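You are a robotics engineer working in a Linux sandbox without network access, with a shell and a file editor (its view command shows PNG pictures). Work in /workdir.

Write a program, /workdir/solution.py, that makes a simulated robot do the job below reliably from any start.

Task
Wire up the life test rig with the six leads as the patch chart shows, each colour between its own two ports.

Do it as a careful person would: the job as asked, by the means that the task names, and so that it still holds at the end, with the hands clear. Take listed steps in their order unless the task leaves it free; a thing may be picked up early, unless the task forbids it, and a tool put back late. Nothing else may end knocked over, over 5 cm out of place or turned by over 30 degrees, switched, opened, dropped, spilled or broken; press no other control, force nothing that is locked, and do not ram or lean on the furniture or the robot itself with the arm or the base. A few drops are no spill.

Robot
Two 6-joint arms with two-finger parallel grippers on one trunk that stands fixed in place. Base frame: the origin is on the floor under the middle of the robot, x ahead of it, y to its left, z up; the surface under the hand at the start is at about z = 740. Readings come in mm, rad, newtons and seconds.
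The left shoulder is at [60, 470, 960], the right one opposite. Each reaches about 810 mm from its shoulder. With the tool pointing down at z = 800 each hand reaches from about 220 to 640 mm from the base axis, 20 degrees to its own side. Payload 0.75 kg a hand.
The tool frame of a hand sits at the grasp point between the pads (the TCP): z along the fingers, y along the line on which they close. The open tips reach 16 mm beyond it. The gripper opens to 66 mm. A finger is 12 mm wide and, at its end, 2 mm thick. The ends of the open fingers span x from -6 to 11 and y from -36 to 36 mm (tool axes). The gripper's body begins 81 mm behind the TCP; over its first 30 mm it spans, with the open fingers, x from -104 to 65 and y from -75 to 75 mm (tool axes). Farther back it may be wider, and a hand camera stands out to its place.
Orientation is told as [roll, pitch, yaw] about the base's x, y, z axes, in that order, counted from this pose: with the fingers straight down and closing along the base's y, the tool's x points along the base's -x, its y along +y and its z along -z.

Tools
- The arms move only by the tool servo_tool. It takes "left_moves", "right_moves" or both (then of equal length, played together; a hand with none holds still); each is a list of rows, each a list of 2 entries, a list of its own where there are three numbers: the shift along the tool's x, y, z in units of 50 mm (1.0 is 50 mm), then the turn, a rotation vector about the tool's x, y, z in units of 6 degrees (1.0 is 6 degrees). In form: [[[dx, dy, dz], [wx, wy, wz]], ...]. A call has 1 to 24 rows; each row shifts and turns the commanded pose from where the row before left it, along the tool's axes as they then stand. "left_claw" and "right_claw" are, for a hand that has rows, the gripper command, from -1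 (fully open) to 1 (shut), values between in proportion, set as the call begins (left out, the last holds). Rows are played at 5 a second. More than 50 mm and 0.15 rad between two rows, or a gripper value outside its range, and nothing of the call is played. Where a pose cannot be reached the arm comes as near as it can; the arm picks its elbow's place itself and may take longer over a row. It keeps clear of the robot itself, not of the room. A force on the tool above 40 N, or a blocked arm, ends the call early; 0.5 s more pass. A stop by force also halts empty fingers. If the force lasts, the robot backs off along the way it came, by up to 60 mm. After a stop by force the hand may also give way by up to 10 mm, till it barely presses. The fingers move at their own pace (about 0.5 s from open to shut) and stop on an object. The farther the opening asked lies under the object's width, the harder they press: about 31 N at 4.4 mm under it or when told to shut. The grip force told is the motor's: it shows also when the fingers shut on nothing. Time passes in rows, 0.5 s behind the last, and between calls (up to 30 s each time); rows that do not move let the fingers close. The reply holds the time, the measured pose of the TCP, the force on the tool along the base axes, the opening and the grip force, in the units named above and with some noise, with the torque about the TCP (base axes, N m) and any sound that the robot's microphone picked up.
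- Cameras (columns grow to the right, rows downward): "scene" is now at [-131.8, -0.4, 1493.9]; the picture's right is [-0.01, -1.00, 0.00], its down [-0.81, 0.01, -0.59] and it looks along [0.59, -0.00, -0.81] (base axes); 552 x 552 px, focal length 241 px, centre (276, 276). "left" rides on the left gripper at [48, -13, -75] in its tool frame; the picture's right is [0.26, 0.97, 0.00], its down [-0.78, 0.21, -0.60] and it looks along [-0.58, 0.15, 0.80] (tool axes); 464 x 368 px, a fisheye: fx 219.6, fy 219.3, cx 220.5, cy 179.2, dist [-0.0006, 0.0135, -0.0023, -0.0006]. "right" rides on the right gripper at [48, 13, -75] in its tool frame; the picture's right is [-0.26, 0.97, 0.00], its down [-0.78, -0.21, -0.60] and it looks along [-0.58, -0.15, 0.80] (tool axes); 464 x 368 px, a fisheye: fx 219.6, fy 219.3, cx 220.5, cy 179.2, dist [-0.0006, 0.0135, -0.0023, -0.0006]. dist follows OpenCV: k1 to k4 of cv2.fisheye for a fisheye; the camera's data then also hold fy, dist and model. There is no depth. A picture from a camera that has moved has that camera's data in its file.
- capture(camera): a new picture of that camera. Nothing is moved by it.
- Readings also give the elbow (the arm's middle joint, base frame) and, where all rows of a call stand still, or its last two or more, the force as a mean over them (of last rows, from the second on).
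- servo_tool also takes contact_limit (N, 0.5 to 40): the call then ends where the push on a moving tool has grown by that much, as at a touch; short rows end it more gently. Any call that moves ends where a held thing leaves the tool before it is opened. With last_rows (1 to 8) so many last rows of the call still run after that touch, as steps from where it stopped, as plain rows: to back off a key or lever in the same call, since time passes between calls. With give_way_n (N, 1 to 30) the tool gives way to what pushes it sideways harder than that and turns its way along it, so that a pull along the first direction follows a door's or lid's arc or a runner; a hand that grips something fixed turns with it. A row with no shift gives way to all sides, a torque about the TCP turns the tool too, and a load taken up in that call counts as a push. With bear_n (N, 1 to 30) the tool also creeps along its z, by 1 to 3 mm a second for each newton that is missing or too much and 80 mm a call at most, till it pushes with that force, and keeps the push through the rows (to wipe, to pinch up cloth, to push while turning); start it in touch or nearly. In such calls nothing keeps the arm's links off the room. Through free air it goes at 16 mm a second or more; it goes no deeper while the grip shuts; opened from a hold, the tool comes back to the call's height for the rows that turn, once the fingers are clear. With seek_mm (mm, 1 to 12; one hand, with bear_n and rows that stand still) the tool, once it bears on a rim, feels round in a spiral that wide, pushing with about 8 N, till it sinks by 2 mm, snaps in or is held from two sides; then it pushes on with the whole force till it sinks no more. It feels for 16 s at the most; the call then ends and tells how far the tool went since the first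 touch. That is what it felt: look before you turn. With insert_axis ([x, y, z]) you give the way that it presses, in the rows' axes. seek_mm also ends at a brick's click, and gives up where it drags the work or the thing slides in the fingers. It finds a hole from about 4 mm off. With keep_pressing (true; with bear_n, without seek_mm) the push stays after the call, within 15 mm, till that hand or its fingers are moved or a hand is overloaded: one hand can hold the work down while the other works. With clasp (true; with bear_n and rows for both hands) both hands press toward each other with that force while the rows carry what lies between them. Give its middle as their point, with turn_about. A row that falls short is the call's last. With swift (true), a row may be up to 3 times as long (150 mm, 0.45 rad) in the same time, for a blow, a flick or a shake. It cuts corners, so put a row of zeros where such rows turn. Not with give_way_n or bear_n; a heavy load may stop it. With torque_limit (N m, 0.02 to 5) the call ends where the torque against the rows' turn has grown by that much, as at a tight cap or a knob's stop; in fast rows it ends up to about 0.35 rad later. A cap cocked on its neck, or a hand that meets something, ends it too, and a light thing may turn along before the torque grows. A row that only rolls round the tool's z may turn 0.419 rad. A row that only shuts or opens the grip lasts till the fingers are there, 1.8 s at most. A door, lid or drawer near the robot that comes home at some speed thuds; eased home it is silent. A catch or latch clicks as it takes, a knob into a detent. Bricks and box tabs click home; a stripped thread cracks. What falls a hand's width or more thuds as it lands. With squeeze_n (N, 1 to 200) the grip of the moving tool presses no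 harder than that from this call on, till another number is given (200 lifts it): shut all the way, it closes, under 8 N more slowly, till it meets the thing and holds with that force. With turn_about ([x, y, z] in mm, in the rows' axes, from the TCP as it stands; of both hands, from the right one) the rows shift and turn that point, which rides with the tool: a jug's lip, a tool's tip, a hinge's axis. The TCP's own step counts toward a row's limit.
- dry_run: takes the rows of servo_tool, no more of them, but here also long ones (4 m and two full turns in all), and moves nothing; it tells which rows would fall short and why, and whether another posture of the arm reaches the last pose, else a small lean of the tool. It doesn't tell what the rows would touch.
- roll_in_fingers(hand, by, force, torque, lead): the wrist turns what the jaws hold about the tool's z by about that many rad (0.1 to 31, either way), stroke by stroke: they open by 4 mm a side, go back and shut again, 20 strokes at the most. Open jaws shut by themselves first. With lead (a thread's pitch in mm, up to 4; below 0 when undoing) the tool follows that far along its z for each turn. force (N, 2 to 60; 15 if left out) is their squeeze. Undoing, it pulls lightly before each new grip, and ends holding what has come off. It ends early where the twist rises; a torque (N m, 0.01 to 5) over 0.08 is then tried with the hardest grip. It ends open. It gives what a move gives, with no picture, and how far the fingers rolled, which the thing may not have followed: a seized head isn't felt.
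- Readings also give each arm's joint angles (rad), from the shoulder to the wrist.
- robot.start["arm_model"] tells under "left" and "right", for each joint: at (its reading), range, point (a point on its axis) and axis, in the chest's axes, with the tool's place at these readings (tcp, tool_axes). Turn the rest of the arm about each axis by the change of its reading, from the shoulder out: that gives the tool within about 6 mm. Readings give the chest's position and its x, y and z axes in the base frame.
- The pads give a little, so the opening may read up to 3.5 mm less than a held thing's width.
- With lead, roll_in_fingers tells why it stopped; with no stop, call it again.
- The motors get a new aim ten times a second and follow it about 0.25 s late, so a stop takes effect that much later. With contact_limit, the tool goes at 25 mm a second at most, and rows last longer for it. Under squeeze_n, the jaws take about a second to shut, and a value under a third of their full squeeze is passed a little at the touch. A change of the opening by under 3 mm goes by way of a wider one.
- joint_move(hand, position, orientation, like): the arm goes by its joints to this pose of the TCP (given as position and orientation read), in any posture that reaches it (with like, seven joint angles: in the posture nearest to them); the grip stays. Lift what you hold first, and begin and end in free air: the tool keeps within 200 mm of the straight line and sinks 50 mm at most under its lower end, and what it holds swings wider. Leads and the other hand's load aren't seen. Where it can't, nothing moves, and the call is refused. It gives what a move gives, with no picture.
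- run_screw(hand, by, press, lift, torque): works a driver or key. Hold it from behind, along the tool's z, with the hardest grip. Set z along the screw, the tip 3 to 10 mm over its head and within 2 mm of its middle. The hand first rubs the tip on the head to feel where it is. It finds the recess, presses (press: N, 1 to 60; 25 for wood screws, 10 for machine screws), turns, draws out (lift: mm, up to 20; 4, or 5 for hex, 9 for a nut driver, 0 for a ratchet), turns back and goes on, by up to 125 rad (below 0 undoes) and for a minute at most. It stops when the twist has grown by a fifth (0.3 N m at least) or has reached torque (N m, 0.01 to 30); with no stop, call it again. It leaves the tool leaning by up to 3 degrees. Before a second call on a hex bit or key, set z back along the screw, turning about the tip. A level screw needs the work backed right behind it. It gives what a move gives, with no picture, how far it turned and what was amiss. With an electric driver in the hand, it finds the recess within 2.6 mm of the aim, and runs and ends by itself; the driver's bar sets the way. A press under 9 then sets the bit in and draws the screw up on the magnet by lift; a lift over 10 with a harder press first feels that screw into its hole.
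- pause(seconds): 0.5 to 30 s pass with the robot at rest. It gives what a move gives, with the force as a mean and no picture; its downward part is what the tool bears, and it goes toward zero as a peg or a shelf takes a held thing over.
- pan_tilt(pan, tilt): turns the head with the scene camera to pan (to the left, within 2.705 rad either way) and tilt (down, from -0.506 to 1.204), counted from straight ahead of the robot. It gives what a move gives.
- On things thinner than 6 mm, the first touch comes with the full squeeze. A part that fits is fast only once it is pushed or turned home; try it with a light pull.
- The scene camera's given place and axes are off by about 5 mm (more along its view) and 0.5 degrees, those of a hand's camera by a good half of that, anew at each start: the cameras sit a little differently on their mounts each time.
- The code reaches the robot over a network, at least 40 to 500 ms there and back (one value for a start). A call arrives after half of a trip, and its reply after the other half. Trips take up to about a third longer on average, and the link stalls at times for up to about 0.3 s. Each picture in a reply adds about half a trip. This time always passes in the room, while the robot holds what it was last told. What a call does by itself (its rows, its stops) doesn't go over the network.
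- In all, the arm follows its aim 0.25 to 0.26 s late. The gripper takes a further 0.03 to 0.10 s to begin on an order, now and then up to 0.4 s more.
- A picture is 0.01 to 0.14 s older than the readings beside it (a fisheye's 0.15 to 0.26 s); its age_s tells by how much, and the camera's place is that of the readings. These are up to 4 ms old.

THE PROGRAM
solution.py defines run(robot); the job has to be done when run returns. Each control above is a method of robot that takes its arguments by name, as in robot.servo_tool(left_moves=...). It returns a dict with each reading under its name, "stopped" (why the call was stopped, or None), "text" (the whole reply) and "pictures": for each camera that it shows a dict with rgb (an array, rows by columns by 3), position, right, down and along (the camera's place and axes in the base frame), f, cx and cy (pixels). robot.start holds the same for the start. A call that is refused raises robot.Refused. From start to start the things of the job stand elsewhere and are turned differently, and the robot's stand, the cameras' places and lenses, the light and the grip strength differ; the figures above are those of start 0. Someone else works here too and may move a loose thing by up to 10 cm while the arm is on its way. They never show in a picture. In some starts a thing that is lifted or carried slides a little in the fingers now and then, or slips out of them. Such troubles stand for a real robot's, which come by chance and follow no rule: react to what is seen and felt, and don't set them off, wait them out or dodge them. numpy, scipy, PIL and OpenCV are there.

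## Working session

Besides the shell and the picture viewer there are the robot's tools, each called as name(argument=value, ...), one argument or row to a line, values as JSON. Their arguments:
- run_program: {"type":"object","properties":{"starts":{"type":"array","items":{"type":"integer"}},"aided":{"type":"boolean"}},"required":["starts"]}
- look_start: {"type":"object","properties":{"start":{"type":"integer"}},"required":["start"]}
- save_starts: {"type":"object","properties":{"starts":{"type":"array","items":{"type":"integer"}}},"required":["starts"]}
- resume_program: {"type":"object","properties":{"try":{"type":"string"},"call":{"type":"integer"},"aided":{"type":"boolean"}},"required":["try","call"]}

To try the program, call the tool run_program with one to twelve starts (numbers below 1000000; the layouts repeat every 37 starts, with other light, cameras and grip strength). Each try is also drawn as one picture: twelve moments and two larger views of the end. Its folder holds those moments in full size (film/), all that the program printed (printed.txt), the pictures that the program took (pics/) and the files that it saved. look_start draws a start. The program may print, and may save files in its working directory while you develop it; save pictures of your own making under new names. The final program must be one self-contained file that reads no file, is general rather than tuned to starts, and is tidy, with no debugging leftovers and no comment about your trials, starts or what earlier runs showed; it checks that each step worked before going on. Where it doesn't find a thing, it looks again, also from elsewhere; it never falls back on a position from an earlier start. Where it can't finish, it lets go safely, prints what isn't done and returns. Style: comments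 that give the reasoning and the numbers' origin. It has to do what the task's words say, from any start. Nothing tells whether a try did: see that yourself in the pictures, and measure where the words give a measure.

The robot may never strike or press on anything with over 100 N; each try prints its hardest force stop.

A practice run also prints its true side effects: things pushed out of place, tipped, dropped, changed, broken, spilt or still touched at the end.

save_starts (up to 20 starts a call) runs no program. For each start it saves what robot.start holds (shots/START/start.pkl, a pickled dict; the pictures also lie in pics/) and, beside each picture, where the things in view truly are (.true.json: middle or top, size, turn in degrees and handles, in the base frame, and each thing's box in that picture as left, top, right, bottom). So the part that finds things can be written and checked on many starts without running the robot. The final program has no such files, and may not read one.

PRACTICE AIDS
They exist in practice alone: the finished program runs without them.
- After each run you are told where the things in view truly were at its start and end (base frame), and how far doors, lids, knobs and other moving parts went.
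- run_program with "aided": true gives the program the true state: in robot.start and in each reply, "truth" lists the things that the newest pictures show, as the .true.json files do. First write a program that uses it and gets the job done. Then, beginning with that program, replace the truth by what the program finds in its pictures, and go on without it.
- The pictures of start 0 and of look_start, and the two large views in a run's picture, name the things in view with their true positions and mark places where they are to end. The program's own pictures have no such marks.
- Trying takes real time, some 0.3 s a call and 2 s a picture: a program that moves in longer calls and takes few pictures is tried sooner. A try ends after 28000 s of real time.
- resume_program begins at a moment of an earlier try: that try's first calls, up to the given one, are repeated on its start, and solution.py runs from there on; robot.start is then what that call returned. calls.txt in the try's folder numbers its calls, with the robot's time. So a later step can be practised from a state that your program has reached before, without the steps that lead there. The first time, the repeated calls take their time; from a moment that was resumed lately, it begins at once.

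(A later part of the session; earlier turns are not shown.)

```bash
cd /workdir && wc -l src/*.py && cat src/a_geom.py src/b_arm.py
```

```text
   147 src/a_geom.py
   220 src/b_arm.py
   184 src/c_box.py
    40 src/d_survey.py
   124 src/e_plug.py
    95 src/f_chart.py
   138 src/g_hand.py
    68 src/h_held.py
   175 src/i_cell.py
   309 src/j_insert.py
   442 src/k_job.py
  1942 total
import base64
import functools
import itertools

import cv2
import numpy as np
from scipy import ndimage
from scipy.optimize import least_squares, linear_sum_assignment, minimize
from scipy.spatial import ConvexHull
from scipy.spatial.transform import Rotation

# ---------------------------------------------------------------------------
# Geometry. Lengths are in mm and angles in rad, in the base frame.
# ---------------------------------------------------------------------------
rad = np.radians
norm = np.linalg.norm
UP = np.array([0.0, 0.0, 1.0])
TABLE = 740.0  # height of the bench top


def rot_x(a):
    return np.array([[1, 0, 0], [0, np.cos(a), -np.sin(a)], [0, np.sin(a), np.cos(a)]])


def rot_y(a):
    return np.array([[np.cos(a), 0, np.sin(a)], [0, 1, 0], [-np.sin(a), 0, np.cos(a)]])


def rot_z(a):
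    return np.array([[np.cos(a), -np.sin(a), 0], [np.sin(a), np.cos(a), 0], [0, 0, 1]])


def rot_of(vector):
    return cv2.Rodrigues(np.array(vector, float))[0]


def vector_of(rotation):
    return Rotation.from_matrix(rotation).as_rotvec()


def wrap(a):
    return (a + np.pi) % (2 * np.pi) - np.pi


def unit(v):
    return v / (norm(v, axis=-1, keepdims=True) + 1e-12)


def heading(a):
    return np.stack([np.cos(a), np.sin(a), np.zeros_like(a, float)], -1)


def bearing(v):
    return np.arctan2(v[..., 1], v[..., 0])


def tool_axes(yaw, pitch=0.0, roll=0.0):
    """The tool's axes, as columns, for an orientation as the robot tells it."""
    return rot_z(yaw) @ rot_y(pitch) @ rot_x(roll) @ np.diag([-1.0, 1.0, -1.0])


class View:
    """A picture with its lens, seen from a pose (axes: right, down, along)."""

    def __init__(self, picture, position=None, axes=None):
        self.picture = picture
        self.rgb = picture["rgb"]
        if position is None:
            position = picture["position"]
            u, _, vt = np.linalg.svd(np.array([picture[k] for k in ("right", "down", "along")]).T)
            axes = u @ vt
        self.position, self.axes = np.array(position, float), axes
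        self.focal = np.array([picture["f"], picture.get("fy", picture["f"])])
        self.centre = np.array([picture["cx"], picture["cy"]])
        self.dist = picture["dist"] if picture.get("model") == "fisheye" else None

    def moved(self, change):
        """The same picture from a pose shifted by change[:3] and turned by change[3:]."""
        return View(self.picture, self.position + change[:3], rot_of(change[3:]) @ self.axes)

    def stretch(self, angle):
        a, k = angle * angle, self.dist
        return 1 + a * (k[0] + a * (k[1] + a * (k[2] + a * k[3])))

    def pixels(self, points):
        v = (np.asarray(points, float) - self.position) @ self.axes
        if self.dist is None:
            return self.centre + self.focal * v[..., :2] / np.maximum(v[..., 2:], 1e-3)
        r = np.hypot(v[..., :1], v[..., 1:2]) + 1e-9
        angle = np.minimum(np.arctan2(r, v[..., 2:]), 1.7)
        return self.centre + self.focal * v[..., :2] * (angle * self.stretch(angle) / r)

    def rays(self, pixels):
        p = (np.asarray(pixels, float) - self.centre) / self.focal
        if self.dist is None:
            return unit(np.concatenate([p, np.ones_like(p[..., :1])], -1)) @ self.axes.T
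        r = np.hypot(p[..., :1], p[..., 1:]) + 1e-9
        angle = r
        for _ in range(4):
            angle = r / self.stretch(angle)
        return np.concatenate([p * np.sin(angle) / r, np.cos(angle)], -1) @ self.axes.T

    def on_level(self, pixels, z):
        """Where the pixels' rays meet the level plane at height z."""
        d = self.rays(pixels)
        return self.position + d * (z - self.position[2]) / np.minimum(d[..., 2:], -1e-3)

    def shows(self, pixels, margin=0):
        """Which pixels lie in the picture; a fisheye's image circle ends 1.1 rad off its axis."""
        size = np.array(self.rgb.shape[1::-1])
        ok = np.all((pixels >= margin) & (pixels <= size - 1 - margin), -1)
        if self.dist is not None:
            ok &= norm(pixels - self.centre, axis=-1) < 1.1 * self.focal[0] - margin
        return ok

    def sample(self, image, points):
        """Values of an image at a two-dimensional array of points in space."""
        uv = self.pixels(points).astype(np.float32)
        return cv2.remap(image, uv, None, cv2.INTER_LINEAR, borderMode=cv2.BORDER_REPLICATE)

    def grey(self):
        return self.rgb.astype(np.float32).mean(2)


class Solid:
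    """A convex thing, given by its corners."""

    def __init__(self, corners):
        self.planes = np.unique(ConvexHull(corners).equations.round(6), axis=0)

    def heights(self, points):
        return np.asarray(points) @ self.planes[:, :3].T + self.planes[:, 3]

    def gap(self, points):
        """How far points lie outside, at least."""
        return functools.reduce(np.maximum, (points @ plane[:3] + plane[3] for plane in self.planes))

    def hides(self, eye, points, margin=0.0):
        start, end = self.heights(eye) - margin, self.heights(points) - margin
        crossing = start / np.where(np.abs(start - end) < 1e-9, 1e-9, start - end)
        enters = np.where(start > 0, np.where(end > 0, 2, crossing), 0).max(-1)
        leaves = np.where((start <= 0) & (end > 0), crossing, 1).min(-1)
        return enters < leaves


def corners(xs, ys, zs):
    return np.array(list(itertools.product(xs, ys, zs)), float)
# ---------------------------------------------------------------------------
# The arms: turn, shoulder, elbow, then a roll-pitch-roll wrist. Link lengths
# and ranges are those of robot.start["arm_model"].
# ---------------------------------------------------------------------------
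UPPER_ARM, FOREARM, HAND = 305.9, 300.0, 199.7
CRANK = np.arctan2(60, 300)  # the elbow sits 60 mm off the upper arm's line
# The elbow is straight at 0.2 rad; near there its friction reads as a force that stops the arm.
LOWEST = np.array([-3.0, -1.75, 0.55, -2.9, 0.27, -3.02])
HIGHEST = np.array([3.0, 1.17, 3.05, 2.9, 2.16, 3.02])
# What a plan keeps clear of those limits, so that a closer look may still shift a pose by 15 mm.
SPARE = np.array([0.1, 0.06, 0.18, 0.1, 0.07, 0.12])
# How far a joint's aim runs ahead of it when it turns backward and forward (friction and sag).
LEAD = np.array([[-3, -45, -10, -6, -6, -6], [3, -3, 2, 6, 6, 6]]) / 1000
STIFFNESS = np.array([130, 190, 400, 100, 130, 50.0])  # N m per rad, from how far pushed joints give
# Spread of what the readings get wrong: six joint zeros, the shoulder's place, and the camera's
# place and turn on its mount.
ARM_SPREAD = np.r_[0.01, 0.02, 0.03, 0.08, 0.05, 0.05, [3.0] * 3, [3.0] * 3, [0.007] * 3]


def chain(q):
    """The TCP (from the shoulder), the tool's axes, and each joint's place and axis."""
    turn = rot_z(q[0])
    elbow = turn @ rot_y(q[1] + CRANK)[:, 2] * UPPER_ARM
    fore = turn @ rot_y(q[1] + q[2])
    wrist = elbow + fore[:, 2] * FOREARM
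    rolled = fore @ rot_z(q[3])
    axes = rolled @ rot_y(q[4]) @ rot_z(q[5])
    places = np.array([np.zeros(3), np.zeros(3), elbow, wrist, wrist, wrist])
    spins = np.array([UP, turn[:, 1], turn[:, 1], fore[:, 2], rolled[:, 1], axes[:, 2]])
    return wrist + axes[:, 2] * HAND, axes, places, spins


def posture(tcp, axes):
    """Joint angles for one or many tool poses (from the shoulder), wrist bent forward; NaN if out of reach."""
    wrist = tcp - axes[..., 2] * HAND
    r = norm(wrist, axis=-1)
    r = np.where((r > 60) & (r < UPPER_ARM + FOREARM - 1), r, np.nan)
    lift = np.arccos((UPPER_ARM ** 2 + r * r - FOREARM ** 2) / (2 * UPPER_ARM * r))
    bend = np.arccos((r * r - UPPER_ARM ** 2 - FOREARM ** 2) / (2 * UPPER_ARM * FOREARM))
    turn, shoulder, elbow = bearing(wrist), np.arccos(wrist[..., 2] / r) - lift - CRANK, bend + CRANK
    pitch = (shoulder + elbow)[..., None]
    side, fore = heading(turn + np.pi / 2), np.sin(pitch) * heading(turn) + np.cos(pitch) * UP
    m = np.stack([np.cross(side, fore), side, fore], -2) @ axes
    return np.stack([turn, shoulder, elbow, bearing(m[..., 2]), np.arccos(np.clip(m[..., 2, 2], -1, 1)),
                     np.arctan2(m[..., 2, 1], -m[..., 2, 0])], -1)


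class Trouble(Exception):
    """A step did not work out; the job goes on from a fresh look."""


class Link:
    """The robot, with its newest readings and a count of the snaps that it has heard."""

    def __init__(self, robot):
        self.robot, self.readings, self.snaps = robot, robot.start, 0

    def call(self, name, **arguments):
        try:
            reply = getattr(self.robot, name)(**arguments)
        except self.robot.Refused as refusal:
            raise Trouble(f"the robot refused {name}: {refusal}") from None
        if "left_position" in reply:
            self.readings = reply
        self.snaps += any(line.startswith("heard") and "snap" in line for line in reply.get("text", "").splitlines())
        return reply

    def capture(self, camera):
        return self.call("capture", camera=camera)["pictures"][camera]


class Arm:
    """One arm. Joint angles are as read; poses are true ones, corrected by `error`."""

    def __init__(self, link, side):
        self.link, self.side = link, side
        self.sign = 1 if side == "right" else -1
        self.shoulder = np.add(link.readings["chest position"], link.readings["arm_model"][side]["point"][1])
        self.error = np.zeros(len(ARM_SPREAD))
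        self.lead = LEAD.copy()
        self.update()
        self.aim = self.q.copy()
        self.adrift = False  # whether the robot's commanded pose may differ from `aim`

    def reading(self, name):
        return self.link.readings[f"{self.side}_{name}"]

    def update(self):
        """Take the joint angles from the readings, sharpened by the steadier reading of the pose."""
        j = self.reading("joint angles")
        q = np.array([self.sign * j[0], j[1], j[3], self.sign * j[4], j[5], self.sign * j[6]])
        roll, pitch, yaw = self.reading("orientation")
        tcp, axes, places, spins = chain(q)
        jac = np.c_[np.cross(spins, tcp - places), HAND * spins].T
        miss = np.r_[self.reading("position") - self.shoulder - tcp, HAND * vector_of(tool_axes(yaw, pitch, roll) @ axes.T)]
        self.q = q + np.linalg.solve(jac.T @ jac + 50 ** 2 * np.eye(6), jac.T @ miss)

    def pose(self, q=None, error=None):
        error = self.error if error is None else error
        tcp, axes = chain((self.q if q is None else q) + error[:6])[:2]
        return self.shoulder + error[6:9] + tcp, axes

    def point(self, local, q=None):
        tcp, axes = self.pose(q)
        return tcp + np.asarray(local) @ axes.T

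    def view(self, picture, q=None, error=None):
        """A picture of this hand's camera, from where the camera truly was."""
        q, error = self.q if q is None else q, self.error if error is None else error
        told, (told_tcp, told_axes), (tcp, axes) = View(picture), chain(q)[:2], self.pose(q, error)
        mount = (told.position - self.shoulder - told_tcp) @ told_axes + error[9:12]
        return View(picture, tcp + axes @ mount, axes @ rot_of(error[12:]) @ told_axes.T @ told.axes)

    def look(self):
        # A picture can be 0.26 s older than the readings, so the arm must have come to rest.
        self.play([self.aim])
        return self.view(self.link.capture(self.side))

    def joints_for(self, tcp, axes, spare=SPARE):
        """Joint angles for one or many tool poses, and whether the arm reaches them."""
        q = posture(tcp - self.shoulder - self.error[6:9], axes) - self.error[:6]
        return q, np.all((q > LOWEST + spare) & (q < HIGHEST - spare), -1)

    def bring(self, q, local, place, along=None, toward=None, ease=(1, 1, 1, 0, 0, 0)):
        """Change q little, so that a point of the tool gets to a place, and its line `along` points
        `toward`. `ease` tells how freely each joint may take part. Near the stretched wrist, where
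        the plugs go in, this stays tame while a full pose would spin the forearm."""
        q, ease = np.array(q, float), np.array(ease, float)
        for _ in range(12):
            tcp, axes, places, spins = chain(q + self.error[:6])
            point = tcp + axes @ local
            jac, miss = np.cross(spins, point - places).T, place - self.shoulder - self.error[6:9] - point
            if along is not None:
                jac = np.r_[jac, 100 * np.cross(spins, axes @ along).T]
                miss = np.r_[miss, 100 * (toward - axes @ along)]
            jac = jac * ease
            step = ease * np.linalg.solve(jac.T @ jac + 9 * np.eye(6), jac.T @ miss)
            q += step * min(1, 0.3 / (np.abs(step).max() + 1e-9))
            if np.abs(step).max() < 1e-4:
                break
        return q

    def passing(self, q, place):
        """Joint angles like q with the TCP at a place, the wrist straightened as far as that needs; or None."""
        for bend in np.linspace(q[4], 0.4, 5):
            there = self.bring(np.r_[q[:4], bend, q[5]], np.zeros(3), place)
            if np.all((there > LOWEST) & (there < HIGHEST)) and norm(self.pose(there)[0] - place) < 5:
                return there
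        return None

    def way(self, start, goal, step=30.0):
        """Joint angles from start to goal: the wrist turns evenly while the TCP goes straight."""
        a, b = self.pose(start)[0], self.pose(goal)[0]
        count = int(max(norm(b - a) / step, norm(goal - start) / 0.14)) + 1
        while True:
            way = [self.bring(start + (goal - start) * t, np.zeros(3), a + (b - a) * t) for t in np.arange(1, count) / count]
            way = [q if q[2] > LOWEST[2] - 0.1 else start + (goal - start) * (i + 1) / count for i, q in enumerate(way)]
            if self.strain([start] + way + [goal]) < 1:
                return way + [goal]
            count += 1 + count // 5

    @staticmethod
    def rows(way):
        poses = [chain(q)[:2] for q in way]
        return [[list((p1 - p0) @ r0 / 50), list(vector_of(r0.T @ r1) / rad(6))]
                for (p0, r0), (p1, r1) in zip(poses, poses[1:])]

    def strain(self, way):
        """The longest row of a way, as a share of what is safe: 1 unit (50 mm) and 1.43 units (0.15 rad) are allowed."""
        return np.max(norm(self.rows(way), axis=2) / [0.95, 1.35])

    def play(self, way, opening=None, **options):
        """Aim at these joint angles in turn. Gives why the arm was stopped, or None."""
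        way = [q for a, b in zip([self.aim, *way], way) for q in np.linspace(a, b, 2 + int(self.strain([a, b]) ** 1.3))[1:]]
        if opening is not None:
            options[self.side + "_claw"] = 1 - opening / 33
        for first in range(0, len(way), 24):
            part = list(way[first:first + 24])
            reply = self.link.call("servo_tool", **{self.side + "_moves": self.rows([self.aim] + part)}, **options)
            self.update()
            self.aim = np.array(self.q if reply["stopped"] else part[-1])
            self.adrift |= "out of reach" in reply["text"]
            if reply["stopped"]:
                return reply["stopped"]
        return None

    def jump(self, q):
        """Go by the robot's own joint_move. Rows count from the commanded pose, which the robot
        does not tell; after this move it is known."""
        tcp, axes = chain(q)[:2]
        yaw, pitch, roll = Rotation.from_matrix(axes @ tool_axes(0)).as_euler("ZYX")
        stopped = self.link.call("joint_move", hand=self.side, position=list(self.shoulder + tcp), orientation=[roll, pitch, yaw],
                                 like=[self.sign * q[0], q[1], 0.0, q[2], self.sign * q[3], q[4], self.sign * q[5]])["stopped"]
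        self.update()
        self.aim, self.adrift = np.array(self.q if stopped else q), False

    def move(self, *goals, step=30.0, **options):
        """Go through these joint angles; at the last, each joint is aimed beyond its goal by what
        friction holds back. Gives why the arm was stopped, or None."""
        change = goals[-1] - ([self.q] + list(goals))[-2]
        side, joints = (change > 0).astype(int), np.arange(6)
        moving = (np.abs(change) > 0.0006) | (len(goals) > 1)
        aims = [self.aim] + [q + self.lead.mean(0) for q in goals[:-1]] + [np.where(moving, goals[-1] + self.lead[side, joints], self.aim)]
        stopped = self.play([q for a, b in zip(aims, aims[1:]) for q in self.way(a, b, step)], **options)
        if not stopped:
            moving &= np.abs(change) > 0.01 * (len(goals) > 1)
            seen = np.clip(self.aim - self.q, LEAD[side, joints] - 0.015, LEAD[side, joints] + 0.015)
            self.lead[side[moving], joints[moving]] = seen[moving]
        return stopped

    def pushing(self, q, local, force):
        """The aim at which the arm, standing at q, puts this force (N) on a point of the tool."""
        tcp, axes, places, spins = chain(q)
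        return q + np.cross(spins, tcp + axes @ local - places) @ force / 1000 / STIFFNESS

    def rest(self):
        """Aim where the arm stands, so that it stops pressing on what it touches."""
        self.lead = LEAD.copy()
        reach = norm(chain(self.q)[0][:2])
        return self.q + [0, -0.02 * reach / 650, -0.004, 0, 0, 0]
```

```bash
cd /workdir && cat src/e_plug.py src/h_held.py
```

```text
# ---------------------------------------------------------------------------
# Plugs lying about. Measured in close pictures: a pin of 14 x 4 mm, a body of
# 30 x 13 x 13 mm and a tail of 10 mm, on a cable 4 mm thick.
# ---------------------------------------------------------------------------
PIN, BODY, THICK = 14.0, 30.0, 13.0
# log(red / green) and log(blue / green) of each plastic against the mat. Shade leaves them alone.
HUES = {"red": (1.1, 0.0), "yellow": (0.3, -0.95), "blue": (-0.45, 0.75), "green": (-0.65, -0.3), "grey": (0.13, 0.08)}


class Plug:
    """A plug lying flat: the middle of its body and the direction of its pin."""

    def __init__(self, colour, place, angle, score):
        self.colour, self.place, self.angle, self.score = colour, np.array(place, float), angle, score

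    @property
    def tip(self):
        return self.shifted(BODY / 2 + PIN, 0).place

    def shifted(self, ahead, left):
        return Plug(self.colour, self.place + rot_z(self.angle) @ [ahead, left, 0], self.angle, self.score)


def colour_evidence(rgb, seen, step, pixel):
    """For each lead's colour, a map of how much a level view looks like it (0 to 1)."""
    light = np.log(cv2.GaussianBlur(rgb, (0, 0), 0.6) + 6)
    hue = light[..., [0, 2]] - light[..., 1:2]
    hue -= np.median(hue[seen], axis=0)
    maps = {}
    for colour, direction in HUES.items():
        size, (u, v) = norm(direction), unit(np.array(direction))
        maps[colour] = np.clip((hue @ [u, v] - 1.2 * np.abs(hue @ [-v, u]) - min(0.04, 0.12 * size)) / (0.85 * size), 0, 1)
    # White and black share the hue of grey, and are lighter and no lighter than the mat round them.
    plain = maps.pop("grey") * np.clip(1.3 - 3 * np.max(list(maps.values()), axis=0), 0, 1)
    grey = light.mean(2)
    grey = np.where(seen, grey, np.median(grey[seen]))
    grey = (grey - cv2.medianBlur((grey * 45).astype(np.uint8), 2 * int(22 / step) + 1) / 45).astype(np.float32)
    maps["white"] = np.clip((grey - 0.05) / 0.7, 0, 1) * np.minimum(2 * plain, 1)
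    # The cameras' sharpening draws a dark line, two pixels wide, round light things.
    halo = cv2.dilate(cv2.GaussianBlur(grey, (0, 0), 2.5 / step), np.ones([2 * int(2.5 * pixel / step) + 1] * 2))
    maps["black"] = plain * np.clip(0.6 - 3 * grey, 0, 1) * np.clip(2.2 - 3 * halo, 0, 1)
    return {colour: (m * seen).astype(np.float32) for colour, m in maps.items()}


def plug_pattern(angle, step, blur, colour):
    """Maps centred on a plug's body: its shape, the part that counts, and the room before its pin."""
    own = level_grid((0, 0), [step * (44 // step)] * 2, 0, step / 2) @ rot_z(angle)
    s, t = own[..., 0], np.abs(own[..., 1])
    behind = -s - BODY / 2
    shape = (np.abs(s) < BODY / 2) & (t < THICK / 2 + 0.5) | (behind > 0) & (t < np.maximum(4 - 0.15 * behind, 2))
    # The steel pin has the hue of the white and black plugs.
    shape = shape + {"white": 0.5, "black": 0.3}.get(colour, 0) * ((s > BODY / 2) & (s < BODY / 2 + PIN) & (t < 2))
    shape = cv2.GaussianBlur(shape.astype(np.float32), (0, 0), 2 * blur / step)
    maps = shape, (s > -40) & (s < 34) & (t < 13 + blur), (s > 28) & (s < 42) & (t < 5)
    return [m[::2, ::2].ravel().astype(np.float32) for m in maps]


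class Ground:
    """A level patch of a picture, as a map of the leads' colours. `cover` hides parts of it."""

    def __init__(self, view, centre, half, cover, level=TABLE):
        z = level + THICK / 2
        self.pixel = norm(np.r_[centre[:2], z] - view.position) / view.focal[0]
        self.step = float(np.clip(0.7 * self.pixel, 1.0, 2.2))
        self.grid = level_grid(centre[:2], np.add(half, 44), z, self.step)
        self.seen = view.shows(view.pixels(self.grid), 2)
        coarse = self.grid[1::2, 1::2]
        # The camera's place is known to about 3 mm.
        hidden = np.any([solid.hides(view.position, coarse, 3.0) for solid in cover], axis=0).astype(np.uint8)
        self.seen &= cv2.resize(hidden, self.seen.shape[::-1], interpolation=cv2.INTER_NEAREST) == 0
        self.seen[0, 0] = True
        self.evidence = colour_evidence(view.sample(view.rgb, self.grid).astype(np.float32), self.seen, self.step, self.pixel)

    def at(self, image, points):
        cells = (self.grid[0, 0, :2] - np.asarray(points)[..., :2]) / self.step
        return ndimage.map_coordinates(image, np.moveaxis(cells, -1, 0), order=1, mode="nearest")

    def clutter(self, points, blur, but=None):
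        """How much of the ground round these points is covered by leads."""
        leads = np.max([m for colour, m in self.evidence.items() if colour != but], axis=0)
        return self.at(cv2.GaussianBlur(np.clip(2 * leads - 0.3, 0, 1), (0, 0), blur / self.step), points)

    def plugs(self, colour):
        """The plugs of a colour that lie here, the likeliest first."""
        evidence, step = self.evidence[colour], self.step
        angles = np.arange(0, 2 * np.pi, rad(10))
        shape, mask, room = np.stack([plug_pattern(a, step, 0.5 + 0.55 * self.pixel, colour) for a in angles], -1)
        edge = int(44 // step)
        windows = [np.lib.stride_tricks.sliding_window_view(m, [2 * edge + 1] * 2) for m in (evidence, self.seen.astype(np.float32))]
        places = np.argwhere(cv2.GaussianBlur(evidence, (0, 0), 4 / step)[edge:-edge, edge:-edge] > 0.2)
        scores = np.zeros((len(angles), *evidence.shape), np.float32)
        for part in np.array_split(places, len(places) // 500 + 1):
            e, v = (w[part[:, 0], part[:, 1]].reshape(len(part), len(mask)) for w in windows)
            # Correlation over the seen part only. A match counts less if it is faint, if it is half
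            # hidden, or if it goes on beyond the pin, as a cable or a crack does.
            count, sum_e, sum_s = v @ mask + 1, e @ mask, v @ (shape * mask)
            together = e @ (shape * mask) - sum_e * sum_s / count
            spread_e = np.maximum(e ** 2 @ mask - sum_e ** 2 / count, 0) + 0.002 * count
            spread_s = np.maximum(v @ (shape ** 2 * mask) - sum_s ** 2 / count, 1)
            strength = np.maximum(together / spread_s, 1e-3)
            shown = np.minimum(sum_s / (shape * mask).sum(0), count / mask.sum(0) + 0.2)
            goes_on = e @ room / (v @ room + 1) / strength
            scores[:, part[:, 0] + edge, part[:, 1] + edge] = (
                together / np.sqrt(spread_e * spread_s) * np.minimum(strength / 0.45, 1) ** 0.5
                * np.minimum(shown + 0.1, 1) * np.clip(1.05 - 0.6 * goes_on, 0.7, 1)).T
        best, found = scores.max(0), []
        for y, x in np.argwhere((best == cv2.dilate(best, np.ones([2 * int(9 / step) + 1] * 2))) & (best > 0.45)):
            k = scores[:, y, x].argmax()
            around = scores[np.arange(k - 1, k + 2) % len(angles), y - 1:y + 2, x - 1:x + 2].max(axis=(1, 2))
            angle = angles[k] + rad(10) * vertex(*around)
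            place = self.grid[0, 0] - step * np.r_[peak_of(best, y, x)[::-1], 0]
            found.append(Plug(colour, place, wrap(angle), float(best[y, x])))
        found.sort(key=lambda plug: -plug.score)
        # A weaker match that overlaps a plug is that plug's tail or pin.
        return [p for i, p in enumerate(found) if not any(
            np.all(np.abs((p.place - o.place) @ rot_z(o.angle))[:2] < [32, 10]) for o in found[:i])]


def front_edge(view, start):
    """Where the bench's dark rim, or the robot's stand before it, ends the ground in front of x = start."""
    grid = level_grid((start - 160, 0), (160, 250), TABLE, 4.0)
    rows = np.median(view.sample(view.grey(), grid), axis=1)
    dark = np.flatnonzero(rows[4:] < 0.72 * rows[:-4])
    return grid[dark[0] + 3 if len(dark) else 20, 0, 0]
def held_edges(near, on_edge):
    """Stretches of a held plug's outline, as seen from the side `near` of the fingers' middle plane.

    Points count along the plug from its tip, across it, and toward the camera; the body's edges are
    rounded by about 1 mm. Gives the points and a weight for each stretch; the pin's weigh most.
    """
    edges = [((0, -0.7, 0), (0, 0.7, 0), 1.2)]
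    for side in (-1, 1):
        for s, across, weight in ((-14.5, (2, 5), 1.5), (-43.7, (4, 5.3), 0.5)):
            edges.append((*[(s, side * t, 8.3 - t if on_edge else 6) for t in across], weight))
        rim = (8.1 * side, 0) if on_edge else (6.1 * side, -5 * side * near)
        edges += [((a, *rim), (b, *rim), 0.5) for a, b in ((-16, -22), (-24, -32), (-35, -42))]
        edges += [((a, 1.7 * side, 0), (b, 1.7 * side, 0), 1.0) for a, b in ((-2, -5.5), (-5.5, -9))]
        edges += [((-1.6, 1.6 * side, 0), (-0.2, 0.7 * side, 0), 0.8), ((-46, 3.3 * side, 0), (-53, 2.6 * side, 0), 0.3)]
    return np.array([np.linspace(a, b, 5) for a, b, _ in edges]), np.array([edge[2] for edge in edges])


class Grip:
    """A plug in the fingers: its pin's tip in the tool's axes, and its angle to the tool's z."""

    def __init__(self, tip, lean, on_edge=False):
        self.tip, self.lean, self.on_edge = np.array(tip, float), lean, on_edge
        self.view, self.slopes = None, []

    @property
    def upright(self):
        """The line of the tool that is to point straight down: the plug's, as far as the camera clears the panel."""
        return self.frame(min(self.lean, LEAN + 0.03))[0]

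    @staticmethod
    def frame(lean):
        return np.array([rot_y(lean)[:, 2], [0, 1, 0], rot_y(lean)[:, 0]])

    def take(self, view, tcp, axes):
        """Keep a picture. The camera rides on the hand, so all pictures show the plug at one place,
        each before another background."""
        self.view = View(view.picture, (view.position - tcp) @ axes, axes.T @ view.axes)
        light = cv2.GaussianBlur(20 * np.sqrt(view.rgb.astype(np.float32) + 4), (0, 0), 0.7)
        self.slopes = [[cv2.Sobel(light, cv2.CV_32F, 1 - k, k) / 8 for k in (0, 1)], *self.slopes[:2]]

    def measure(self, slack, pivot, hinge, ways=None):
        """Fit the outline to the pictures. The plug may lie off by `slack` along and across itself (or along two
        other `ways`), and be pivoted by up to `pivot` about the point `hinge` mm behind its tip."""
        ways = self.frame(self.lean)[:2] if ways is None else ways
        points, weights = held_edges(np.sign((self.view.position - self.tip)[1]), self.on_edge)
        step, pivots = 0.3 if slack[0] > 3 else 0.2, np.arange(-pivot, pivot + 0.01, 0.03)
        # A kinked cable can hold a lying plug's tail up, but hardly its pin.
        pivots = pivots[(self.lean + pivots > LEAN - 0.46) & (self.lean + pivots < LEAN + 0.16)]
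        shifts = level_grid((0, 0), step * np.round(np.add(slack, step) / step), 0, step)[..., :2]
        tips = [self.tip + hinge * (self.frame(self.lean + turn) - self.frame(self.lean))[0] for turn in pivots]
        scores = np.zeros((len(pivots), *shifts.shape[:2]))
        ages = 0.6 ** np.arange(len(self.slopes))
        for score, tip, turn in zip(scores, tips, pivots):
            outline = tip + points @ self.frame(self.lean + turn)
            lines = unit(self.view.pixels(outline[:, -1]) - self.view.pixels(outline[:, 0]))
            pixels = self.view.pixels(outline.reshape(-1, 3) + shifts.reshape(-1, 1, 2) @ ways).astype(np.float32)
            for slopes, share in zip(self.slopes, ages / ages.sum()):
                # Slopes are averaged with their signs, so that print behind the plug cancels out.
                right, down = (cv2.remap(slope, pixels, None, cv2.INTER_LINEAR).reshape(-1, *points.shape).mean(2) for slope in slopes)
                contrast = np.sqrt(norm(right * lines[:, 1:] - down * lines[:, :1], axis=2) + 1) @ weights / weights.sum()
                score += share * contrast.reshape(score.shape)
        likely = scores * (1 - 0.04 * np.sum((shifts / slack) ** 2, -1) - 0.04 * (pivots[:, None, None] / (pivot + 0.01)) ** 2)
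        inner = likely[:, 1:-1, 1:-1]
        k, y, x = np.add(np.unravel_index(inner.argmax(), inner.shape), (0, 1, 1))
        self.tip = tips[k] + (shifts[0, 0] - step * peak_of(scores[k], y, x)[::-1]) @ ways
        self.lean += pivots[k]
        self.scores = scores  # DEV
        return float(scores[k, y, x])
```

```bash
cd /workdir && cat src/g_hand.py src/i_cell.py
```

```text
# ---------------------------------------------------------------------------
# The hand, and what stands in its way.
# ---------------------------------------------------------------------------
FINGERTIP = 16.0  # beyond the TCP
# A lying plug is taken with the hand leaning back over its cable. At 37 degrees the bracket on
# the hand's back clears the bench then, and the camera clears the panels once the plug is upright.
TILT = rad(37)
LEAN = np.pi / 2 - TILT  # between such a plug and the fingers
JAWS = 27  # opening for a plug: 7 mm to spare a side, and the next plug lies 25 mm off
HOVER = 40  # from this height the hand takes its last look at a plug and comes straight down


@functools.lru_cache(None)
def hand_shape(sign, opening):
    """The hand's convex parts in its own axes, and points spread over them.

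    Fingers, camera, rail, motor and bracket, as measured in pictures of one hand by the other.
    """
    finger = np.r_[corners((-6, 7), (0, 2), (FINGERTIP,)), corners((-21, 21), (2, 24), (-32,)),
                   corners((-30, 30), (2, 29), (-62,)), corners((-22, 22), (4, 29), (-85,))] + [0, opening / 2, 0]
    parts = [finger, finger * [1, -1, 1], corners((42, 66), (13 * sign - 10, 13 * sign + 10), (-93, -73)),
             corners((-32, 30), (-77, 77), (-112, -79)), corners((-36, 30), (-36, 36), (-235, -112)),
             corners((-110, -32), (-26, 26), (-148, -96))]
    cloud = np.array([a + (b - a) * t for part in parts for a, b in itertools.combinations(part, 2) for t in np.linspace(0, 1, 7)])
    solids = [Solid(part) for part in parts]
    # Only points on the parts' edges matter, and one for each 8 mm of them.
    cloud = cloud[np.any([(np.abs(solid.heights(cloud)) < 0.01).sum(1) * (solid.gap(cloud) < 0.01) > 1 for solid in solids], axis=0)]
    return solids, np.concatenate([*parts, cloud[np.unique(np.round(cloud / 8), axis=0, return_index=True)[1]]])


class Fingers:
    """What a hand's own fingers hide from its camera."""

    def __init__(self, arm):
        self.tcp, self.axes = arm.pose()
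        self.parts = hand_shape(arm.sign, round(arm.reading("opening")))[0][:2]

    def hides(self, eye, points, margin):
        eye, points = (eye - self.tcp) @ self.axes, (points - self.tcp) @ self.axes
        return np.any([part.hides(eye, points, margin) for part in self.parts], axis=0)


class Socket:
    """A port, the colour that the chart gives it, and whether its plug is in."""

    def __init__(self, box, name):
        self.box, self.name, self.colour, self.filled = box, name, None, False

    def __str__(self):
        return f"{self.colour} lead in {self.box.name} {self.name}"

    @property
    def place(self):
        return self.box.port(self.name)

    def outline(self):
        """Points on a plug that stands here."""
        return self.place + np.r_[corners((-6.5, 0, 6.5), (-6.5, 0, 6.5), (15, BODY)), corners((-3, 3), (-3, 3), (BODY + 10,))]


class Bench:
    """The boxes, their sockets, the chart and the robot's own stand."""

    def __init__(self, boxes):
        self.boxes, self.chart, self.solids = boxes, None, []
        self.sockets = [Socket(box, name) for box in boxes for name in box.ports]

    def rebuild(self):
        self.solids = [Solid(box.to_base(corners(*[(-d / 2, d / 2) for d in box.size[:2]], (-box.size[2], 0)))) for box in self.boxes]
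        # The chart is placed by the head camera alone, so it is taken 15 mm nearer and wider.
        sheet = on_sheet(self.chart - [15, 0, 0], corners((-SHEET[0] / 2 - 15, SHEET[0] / 2 + 15), (0, SHEET[1] + 15), (0,))[:, :2])
        self.solids.append(Solid(np.r_[sheet, sheet * [1, 1, 0] + TABLE * UP]))
        # The robot's stand is 95 mm higher than the bench and ends 175 mm ahead of its middle.
        self.solids.append(Solid(corners((-300, 180), (-800, 800), (600, 838))))

    def clearance(self, arm, tcp, axes, opening):
        """How far a hand in one or many poses stays from boxes, chart, stand and the plugs that are in."""
        parts, cloud = hand_shape(arm.sign, opening)
        cloud = tcp[..., None, :] + cloud @ np.swapaxes(axes, -1, -2)
        points = [box.to_base(corners(*[(-d / 2, d / 2) for d in box.size[:2]], (0,))) for box in self.boxes]
        points = (np.concatenate(points + [s.outline() for s in self.sockets if s.filled]) - tcp[..., None, :]) @ axes
        return np.min([solid.gap(cloud).min(-1) for solid in self.solids] + [part.gap(points).min(-1) for part in parts], axis=0)


class Grasp:
    """A way to take a lying plug: the fingertips stand on the bench on either side of its middle. The camera
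    is on the pin's side (turn 0) or the cable's (turn pi), and the hand leans away from the camera by `tilt`."""

    def __init__(self, arm, turn=0.0, tilt=TILT):
        self.arm, self.turn, self.tilt, self.axes = arm, turn, tilt, tool_axes(np.pi + turn, tilt)
        self.for_plugging = turn == 0 and tilt == TILT

    def pose(self, place, angle, lift=0.0):
        axes = np.stack([heading(angle), heading(angle + np.pi / 2), heading(angle) * 0 + UP], -1) @ self.axes
        # A leaning finger stands on its corner, 6 mm off its middle.
        return place - FINGERTIP * axes[..., 2] + (6 * abs(np.sin(self.tilt)) - THICK / 2 + lift) * UP, axes

    def joints(self, plug, lift):
        q, reached = self.arm.joints_for(*self.pose(plug.place, plug.angle, lift), spare=0)
        if not reached:
            raise Trouble("the plug lies out of reach")
        return q

    def possible(self, bench, places, angles, spare=SPARE, room=6):
        """For which of these lying plugs the arm reaches this grasp, with room for the hand on its way down."""
        poses = [self.pose(np.array(places), np.array(angles), lift) for lift in (0, HOVER)]
        (low, low_ok), (high, high_ok) = (self.arm.joints_for(*pose, spare) for pose in poses)
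        fits = low_ok & high_ok & (norm(high - low, axis=1) < 1)
        for tcp, axes in poses:
            for part in np.array_split(np.flatnonzero(fits), fits.sum() // 200 + 1):
                fits[part] = bench.clearance(self.arm, tcp[part], axes[part], JAWS) > room
        return fits

    def grip(self, plug, tcp, axes, on_edge=False):
        """The grip that the hand gets on a plug if it closes in this pose."""
        # That the fingertips stand on the bench fixes the height better than the readings do. Plugs
        # seen seated in their ports show that they then sit 2.9 mm farther up the pads than drawn.
        height, along = self.pose(plug.place, plug.angle)[0][2] - 2.9 - 2 * on_edge, heading(plug.angle) @ axes
        return Grip((plug.tip - np.r_[tcp[:2], height]) @ axes * [1, 0, 1], np.arctan2(along[0], along[2]), on_edge)


def upright_posture(bench, arm, socket, grip=None):
    """The best joint angles for pushing a plug into a socket; None if there are none."""
    grasp, plug = Grasp(arm), Plug(None, np.zeros(3), 0.0, 1.0)
    grip, best = grip or grasp.grip(plug, *grasp.pose(plug.place, plug.angle)), (None, -np.inf)
    for yaw in np.arange(-1.2, 1.21, 0.08):
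        axes = tool_axes(yaw, -np.arcsin(grip.upright[0]))
        q, reached = arm.joints_for(socket.place - axes @ grip.tip, axes)
        if reached:
            room = bench.clearance(arm, *arm.pose(arm.bring(q, grip.tip, socket.place - PIN * UP)), 20)
            # A bent elbow and a bent wrist are steadier; a straight wrist spins the forearm at the least change of pose.
            merit = min(room, 7) / 2 + 4 * min(q[2], 1.1) + 4 * min(q[4], 0.6) - 0.3 * abs(q[3]) - 0.5 * abs(yaw - socket.box.pose[2])
            # The cables rise straight out of the plugs that are in, and should not be pressed.
            for stub in ((s.place + np.outer((60, 80, 100), UP) - arm.pose(q)[0]) @ axes for s in bench.sockets if s.filled):
                merit -= max(25 - min(part.gap(stub).min() for part in hand_shape(arm.sign, 20)[0]), 0) / 25
            if room > 2 and max(abs(q[3]), abs(q[5])) < 2.6 and merit > best[1]:
                best = (q, merit)
    return best[0]
# ---------------------------------------------------------------------------
# Moving about, and getting to know the bench.
# ---------------------------------------------------------------------------
CRUISE = TABLE + 195  # the fingers pass over the arches of the leads that are in


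class Cell:
    """The robot at its bench. One arm works at a time while the other is parked."""

    def __init__(self, link, boxes):
        self.link, self.bench = link, Bench(boxes)
        self.arms = [Arm(link, "left"), Arm(link, "right")]
        self.parked = set()
        self.head_shift = np.zeros(6)  # what the head camera's given pose is off by
        self.front = None  # x of the bench's front edge
        self.held = None  # the grasp in which a plug is held
        self.jolted = False  # whether something has happened that may have shifted a box

    def park_pose(self, arm):
        # Above and beside the leads: out of the other arm's way and out of the head camera's view.
        return arm.joints_for(np.array([290.0, -500.0 * arm.sign, 1020.0]), tool_axes(0))[0]

    def park(self, arm):
        if arm not in self.parked:
            self.travel(arm, self.park_pose(arm))
            self.parked.add(arm)

    def raised(self, arm, q):
        tcp, axes = arm.pose(q)
        if tcp[2] > CRUISE - 10:
            return q
        above = np.r_[tcp[:2], CRUISE]
        straight, reached = arm.joints_for(above, axes, spare=0)
        return straight if reached and norm(straight - q) < 0.9 else arm.bring(q, np.zeros(3), above)

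    def routes(self, arm, goal, via):
        """Ways to a goal, the best first: straight if it is near, else up, across and down; by nearer
        and higher places if the chart or the stand is in the way."""
        (a, a_axes), (b, b_axes) = arm.pose(), arm.pose(goal)
        up, down = self.raised(arm, arm.q), self.raised(arm, goal)
        detours = [[np.r_[min(a[0], b[0]) - back, (a[1] + b[1]) / 2, max(CRUISE + 30, (a[2] + b[2]) / 2)]] for back in (0, 90)]
        if not via and norm((a - b)[:2]) < 90 and norm(goal - arm.q) < 1.2 and min(a[2], b[2]) < TABLE + 80:
            yield [goal]
        for places in [via] * bool(via) + [[]] + detours:
            between = [arm.passing(q, place) for q, place in zip(np.linspace(up, down, len(places) + 2)[1:], places)]
            route = [arm.q, up, *[q for q in between if q is not None], down, goal]
            yield [q for before, q in zip(route, route[1:]) if q is not before] or [goal]

    def room(self, arm, route, opening):
        """The least clearance of the hand on a route from where it stands."""
        way = [arm.q] + [q for a, b in zip([arm.q, *route], route) for q in arm.way(a, b, 45)]
        return self.bench.clearance(arm, *map(np.array, zip(*map(arm.pose, way))), opening).min()

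    def travel(self, arm, goal, opening=None, via=()):
        for other in self.arms:
            if other is not arm:
                self.park(other)
        self.parked.discard(arm)
        width = int(max(arm.reading("opening"), opening or 0) / 4 + 1) * 4
        if arm.adrift:
            note("adrift")
            arm.move(self.raised(arm, arm.q))
            arm.jump(arm.q)
        for dodge in ([-70, 0, 5], [-30, -70 * arm.sign, 5], [-30, 70 * arm.sign, 5], None):
            start, best = arm.q, (-np.inf, None)
            enough = min(25, *[self.bench.clearance(arm, *arm.pose(q), width) - 3 for q in (start, goal)])
            for route in self.routes(arm, goal, list(via)):
                best = max(best, (self.room(arm, route, width), route), key=lambda option: option[0])
                if best[0] >= enough:
                    break
            if best[0] < min(enough, 0):
                raise Trouble("no free way for the hand")
            stopped = arm.move(*best[1], step=32 if self.held else 44, opening=opening)
            if self.held and arm.reading("opening") < 8:
                raise Trouble("the plug slipped out of the fingers")
            if not stopped:
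                # Friction and sag keep a joint within 0.05 rad of its aim.
                arm.adrift |= np.abs(arm.aim - arm.q - LEAD.mean(0)).max() > 0.06
                return
            note("travel stopped", stopped)
            # Most likely a cable has caught. Pulling on would drag a box, so go back, and slip out on the level.
            self.jolted = True
            passed = np.argmin([norm(arm.pose(q)[0] - arm.pose()[0]) for q in best[1]])
            arm.move(*best[1][:passed][::-1], start)
            if self.held or dodge is None:
                break
            tcp, axes = arm.pose()
            aside = arm.passing(arm.q, tcp + rot_z(bearing(tcp - arm.shoulder)) @ dodge)
            if aside is not None and self.room(arm, [aside], width) > min(enough, 2):
                arm.move(aside, step=15)
        raise Trouble(stopped)

    def vantage(self, arm, target, distance, pitches, turns):
        """Joint angles from which the hand camera sees a place past its own fingers; None if there are none."""
        camera, sight = np.array([48, 13 * arm.sign, -75]), unit(np.array([-0.2, 0, 1]))
        for pitch, turn in itertools.product(pitches, turns):
            axes = tool_axes(bearing(target - arm.shoulder) - arm.sign * rad(turn), rad(pitch))
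            tcp = target - axes @ (camera + distance * sight)
            q, reached = arm.joints_for(tcp, axes)
            if reached and self.bench.clearance(arm, tcp, axes, 68) > 25:
                return q
        return None

    def head_view(self):
        for arm in self.arms:
            self.park(arm)
        return View(self.link.capture("scene")).moved(self.head_shift)

    def overview(self):
        """A picture of the bench by the head camera. The boxes are measured anew if one has moved."""
        view = self.head_view()
        for box in self.bench.boxes:
            score, pose = spot_box(view, box, box.pose, (25, 25, 0.09))
            # A panel under its leads still correlates by 0.5, and is placed to 3 mm and 0.04 rad.
            if score < 0.4 or norm(pose[:2] - box.pose[:2]) > 7 or abs(pose[2] - box.pose[2]) > 0.07:
                note("MOVED", box.name, score, pose - box.pose)
                self.jolted = True
        if self.jolted:
            for box in self.bench.boxes:
                box.pose = spot_box(view, box, box.pose, (150, 150, 0.51))[1]
            self.bench.rebuild()
            self.survey()
            view = self.head_view()
        return view

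    def survey(self):
        """Place the boxes and both arms to a millimetre, from eight close looks."""
        bench, self.jolted = self.bench, False
        survey, (front, *rear) = Survey(bench.boxes, self.arms), sorted(bench.boxes, key=lambda box: box.pose[0])
        # The hand keeps above the arches of the leads.
        distance = 240 if any(socket.filled for socket in bench.sockets) else 200
        for arm in self.arms:
            near, far = sorted(rear, key=lambda box: arm.sign * box.pose[1])
            middles = [box.to_base(np.zeros(3)) for box in (front, near, far)]
            for target, pitches, turns in ((middles[0], (10, 0, -10, -20, -30), (45, 30)), (middles[1], (-10, -20, -30), (-10, 0)),
                                           ((middles[1] + middles[2]) / 2, (-45, -55), (25, 35, 15)), (middles[0], (-45, -55), (-25, -35, 0, 25))):
                q = self.vantage(arm, target, distance, pitches, turns)
                if q is not None:
                    self.travel(arm, q, opening=66)
                    tag("survey")
                    located = locate(arm.look(), bench.boxes, 8, 0.08)
                    note("survey", located and len(located[1]))
                    if located:
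                        survey.add(arm, *located)
                        survey.fit(5)
        if len({sight[0] for sight in survey.sights}) < len(self.arms):
            raise Trouble("the hands do not see the boxes")
        survey.fit()
        shift = np.mean([box.pose for box in bench.boxes] - survey.first, axis=0)[:2]
        self.head_shift[:2] += shift
        bench.chart[:2] += shift
        bench.rebuild()
        note("boxes", [box.pose for box in bench.boxes], "shift", self.head_shift[:2], [arm.error for arm in self.arms])

    def prepare(self):
        bench = self.bench
        for arm in self.arms:
            arm.jump(self.park_pose(arm))
            self.parked.add(arm)
        self.link.call("pan_tilt", pan=0.0, tilt=0.94)
        self.link.call("pause", seconds=0.5)
        view = self.head_view()
        for box in bench.boxes:
            score, box.pose = spot_box(view, box)
            note(box.name, score, box.pose)
        front, *rear = sorted(bench.boxes, key=lambda box: box.pose[0])
        score, bench.chart = spot_chart(view, np.mean([box.pose for box in rear], axis=0))
        self.front = front_edge(view, front.pose[0] - 75)
        note("chart", score, bench.chart, "front", self.front)
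        bench.rebuild()
        colours, ports = chart_evidence(view, bench.chart, bench.boxes)
        rows = [list(BARS)[k] for k in best_match(colours)[0]]
        for end, k in enumerate(best_match(ports)[0]):
            bench.sockets[k].colour = rows[end // 2]
        self.survey()
```

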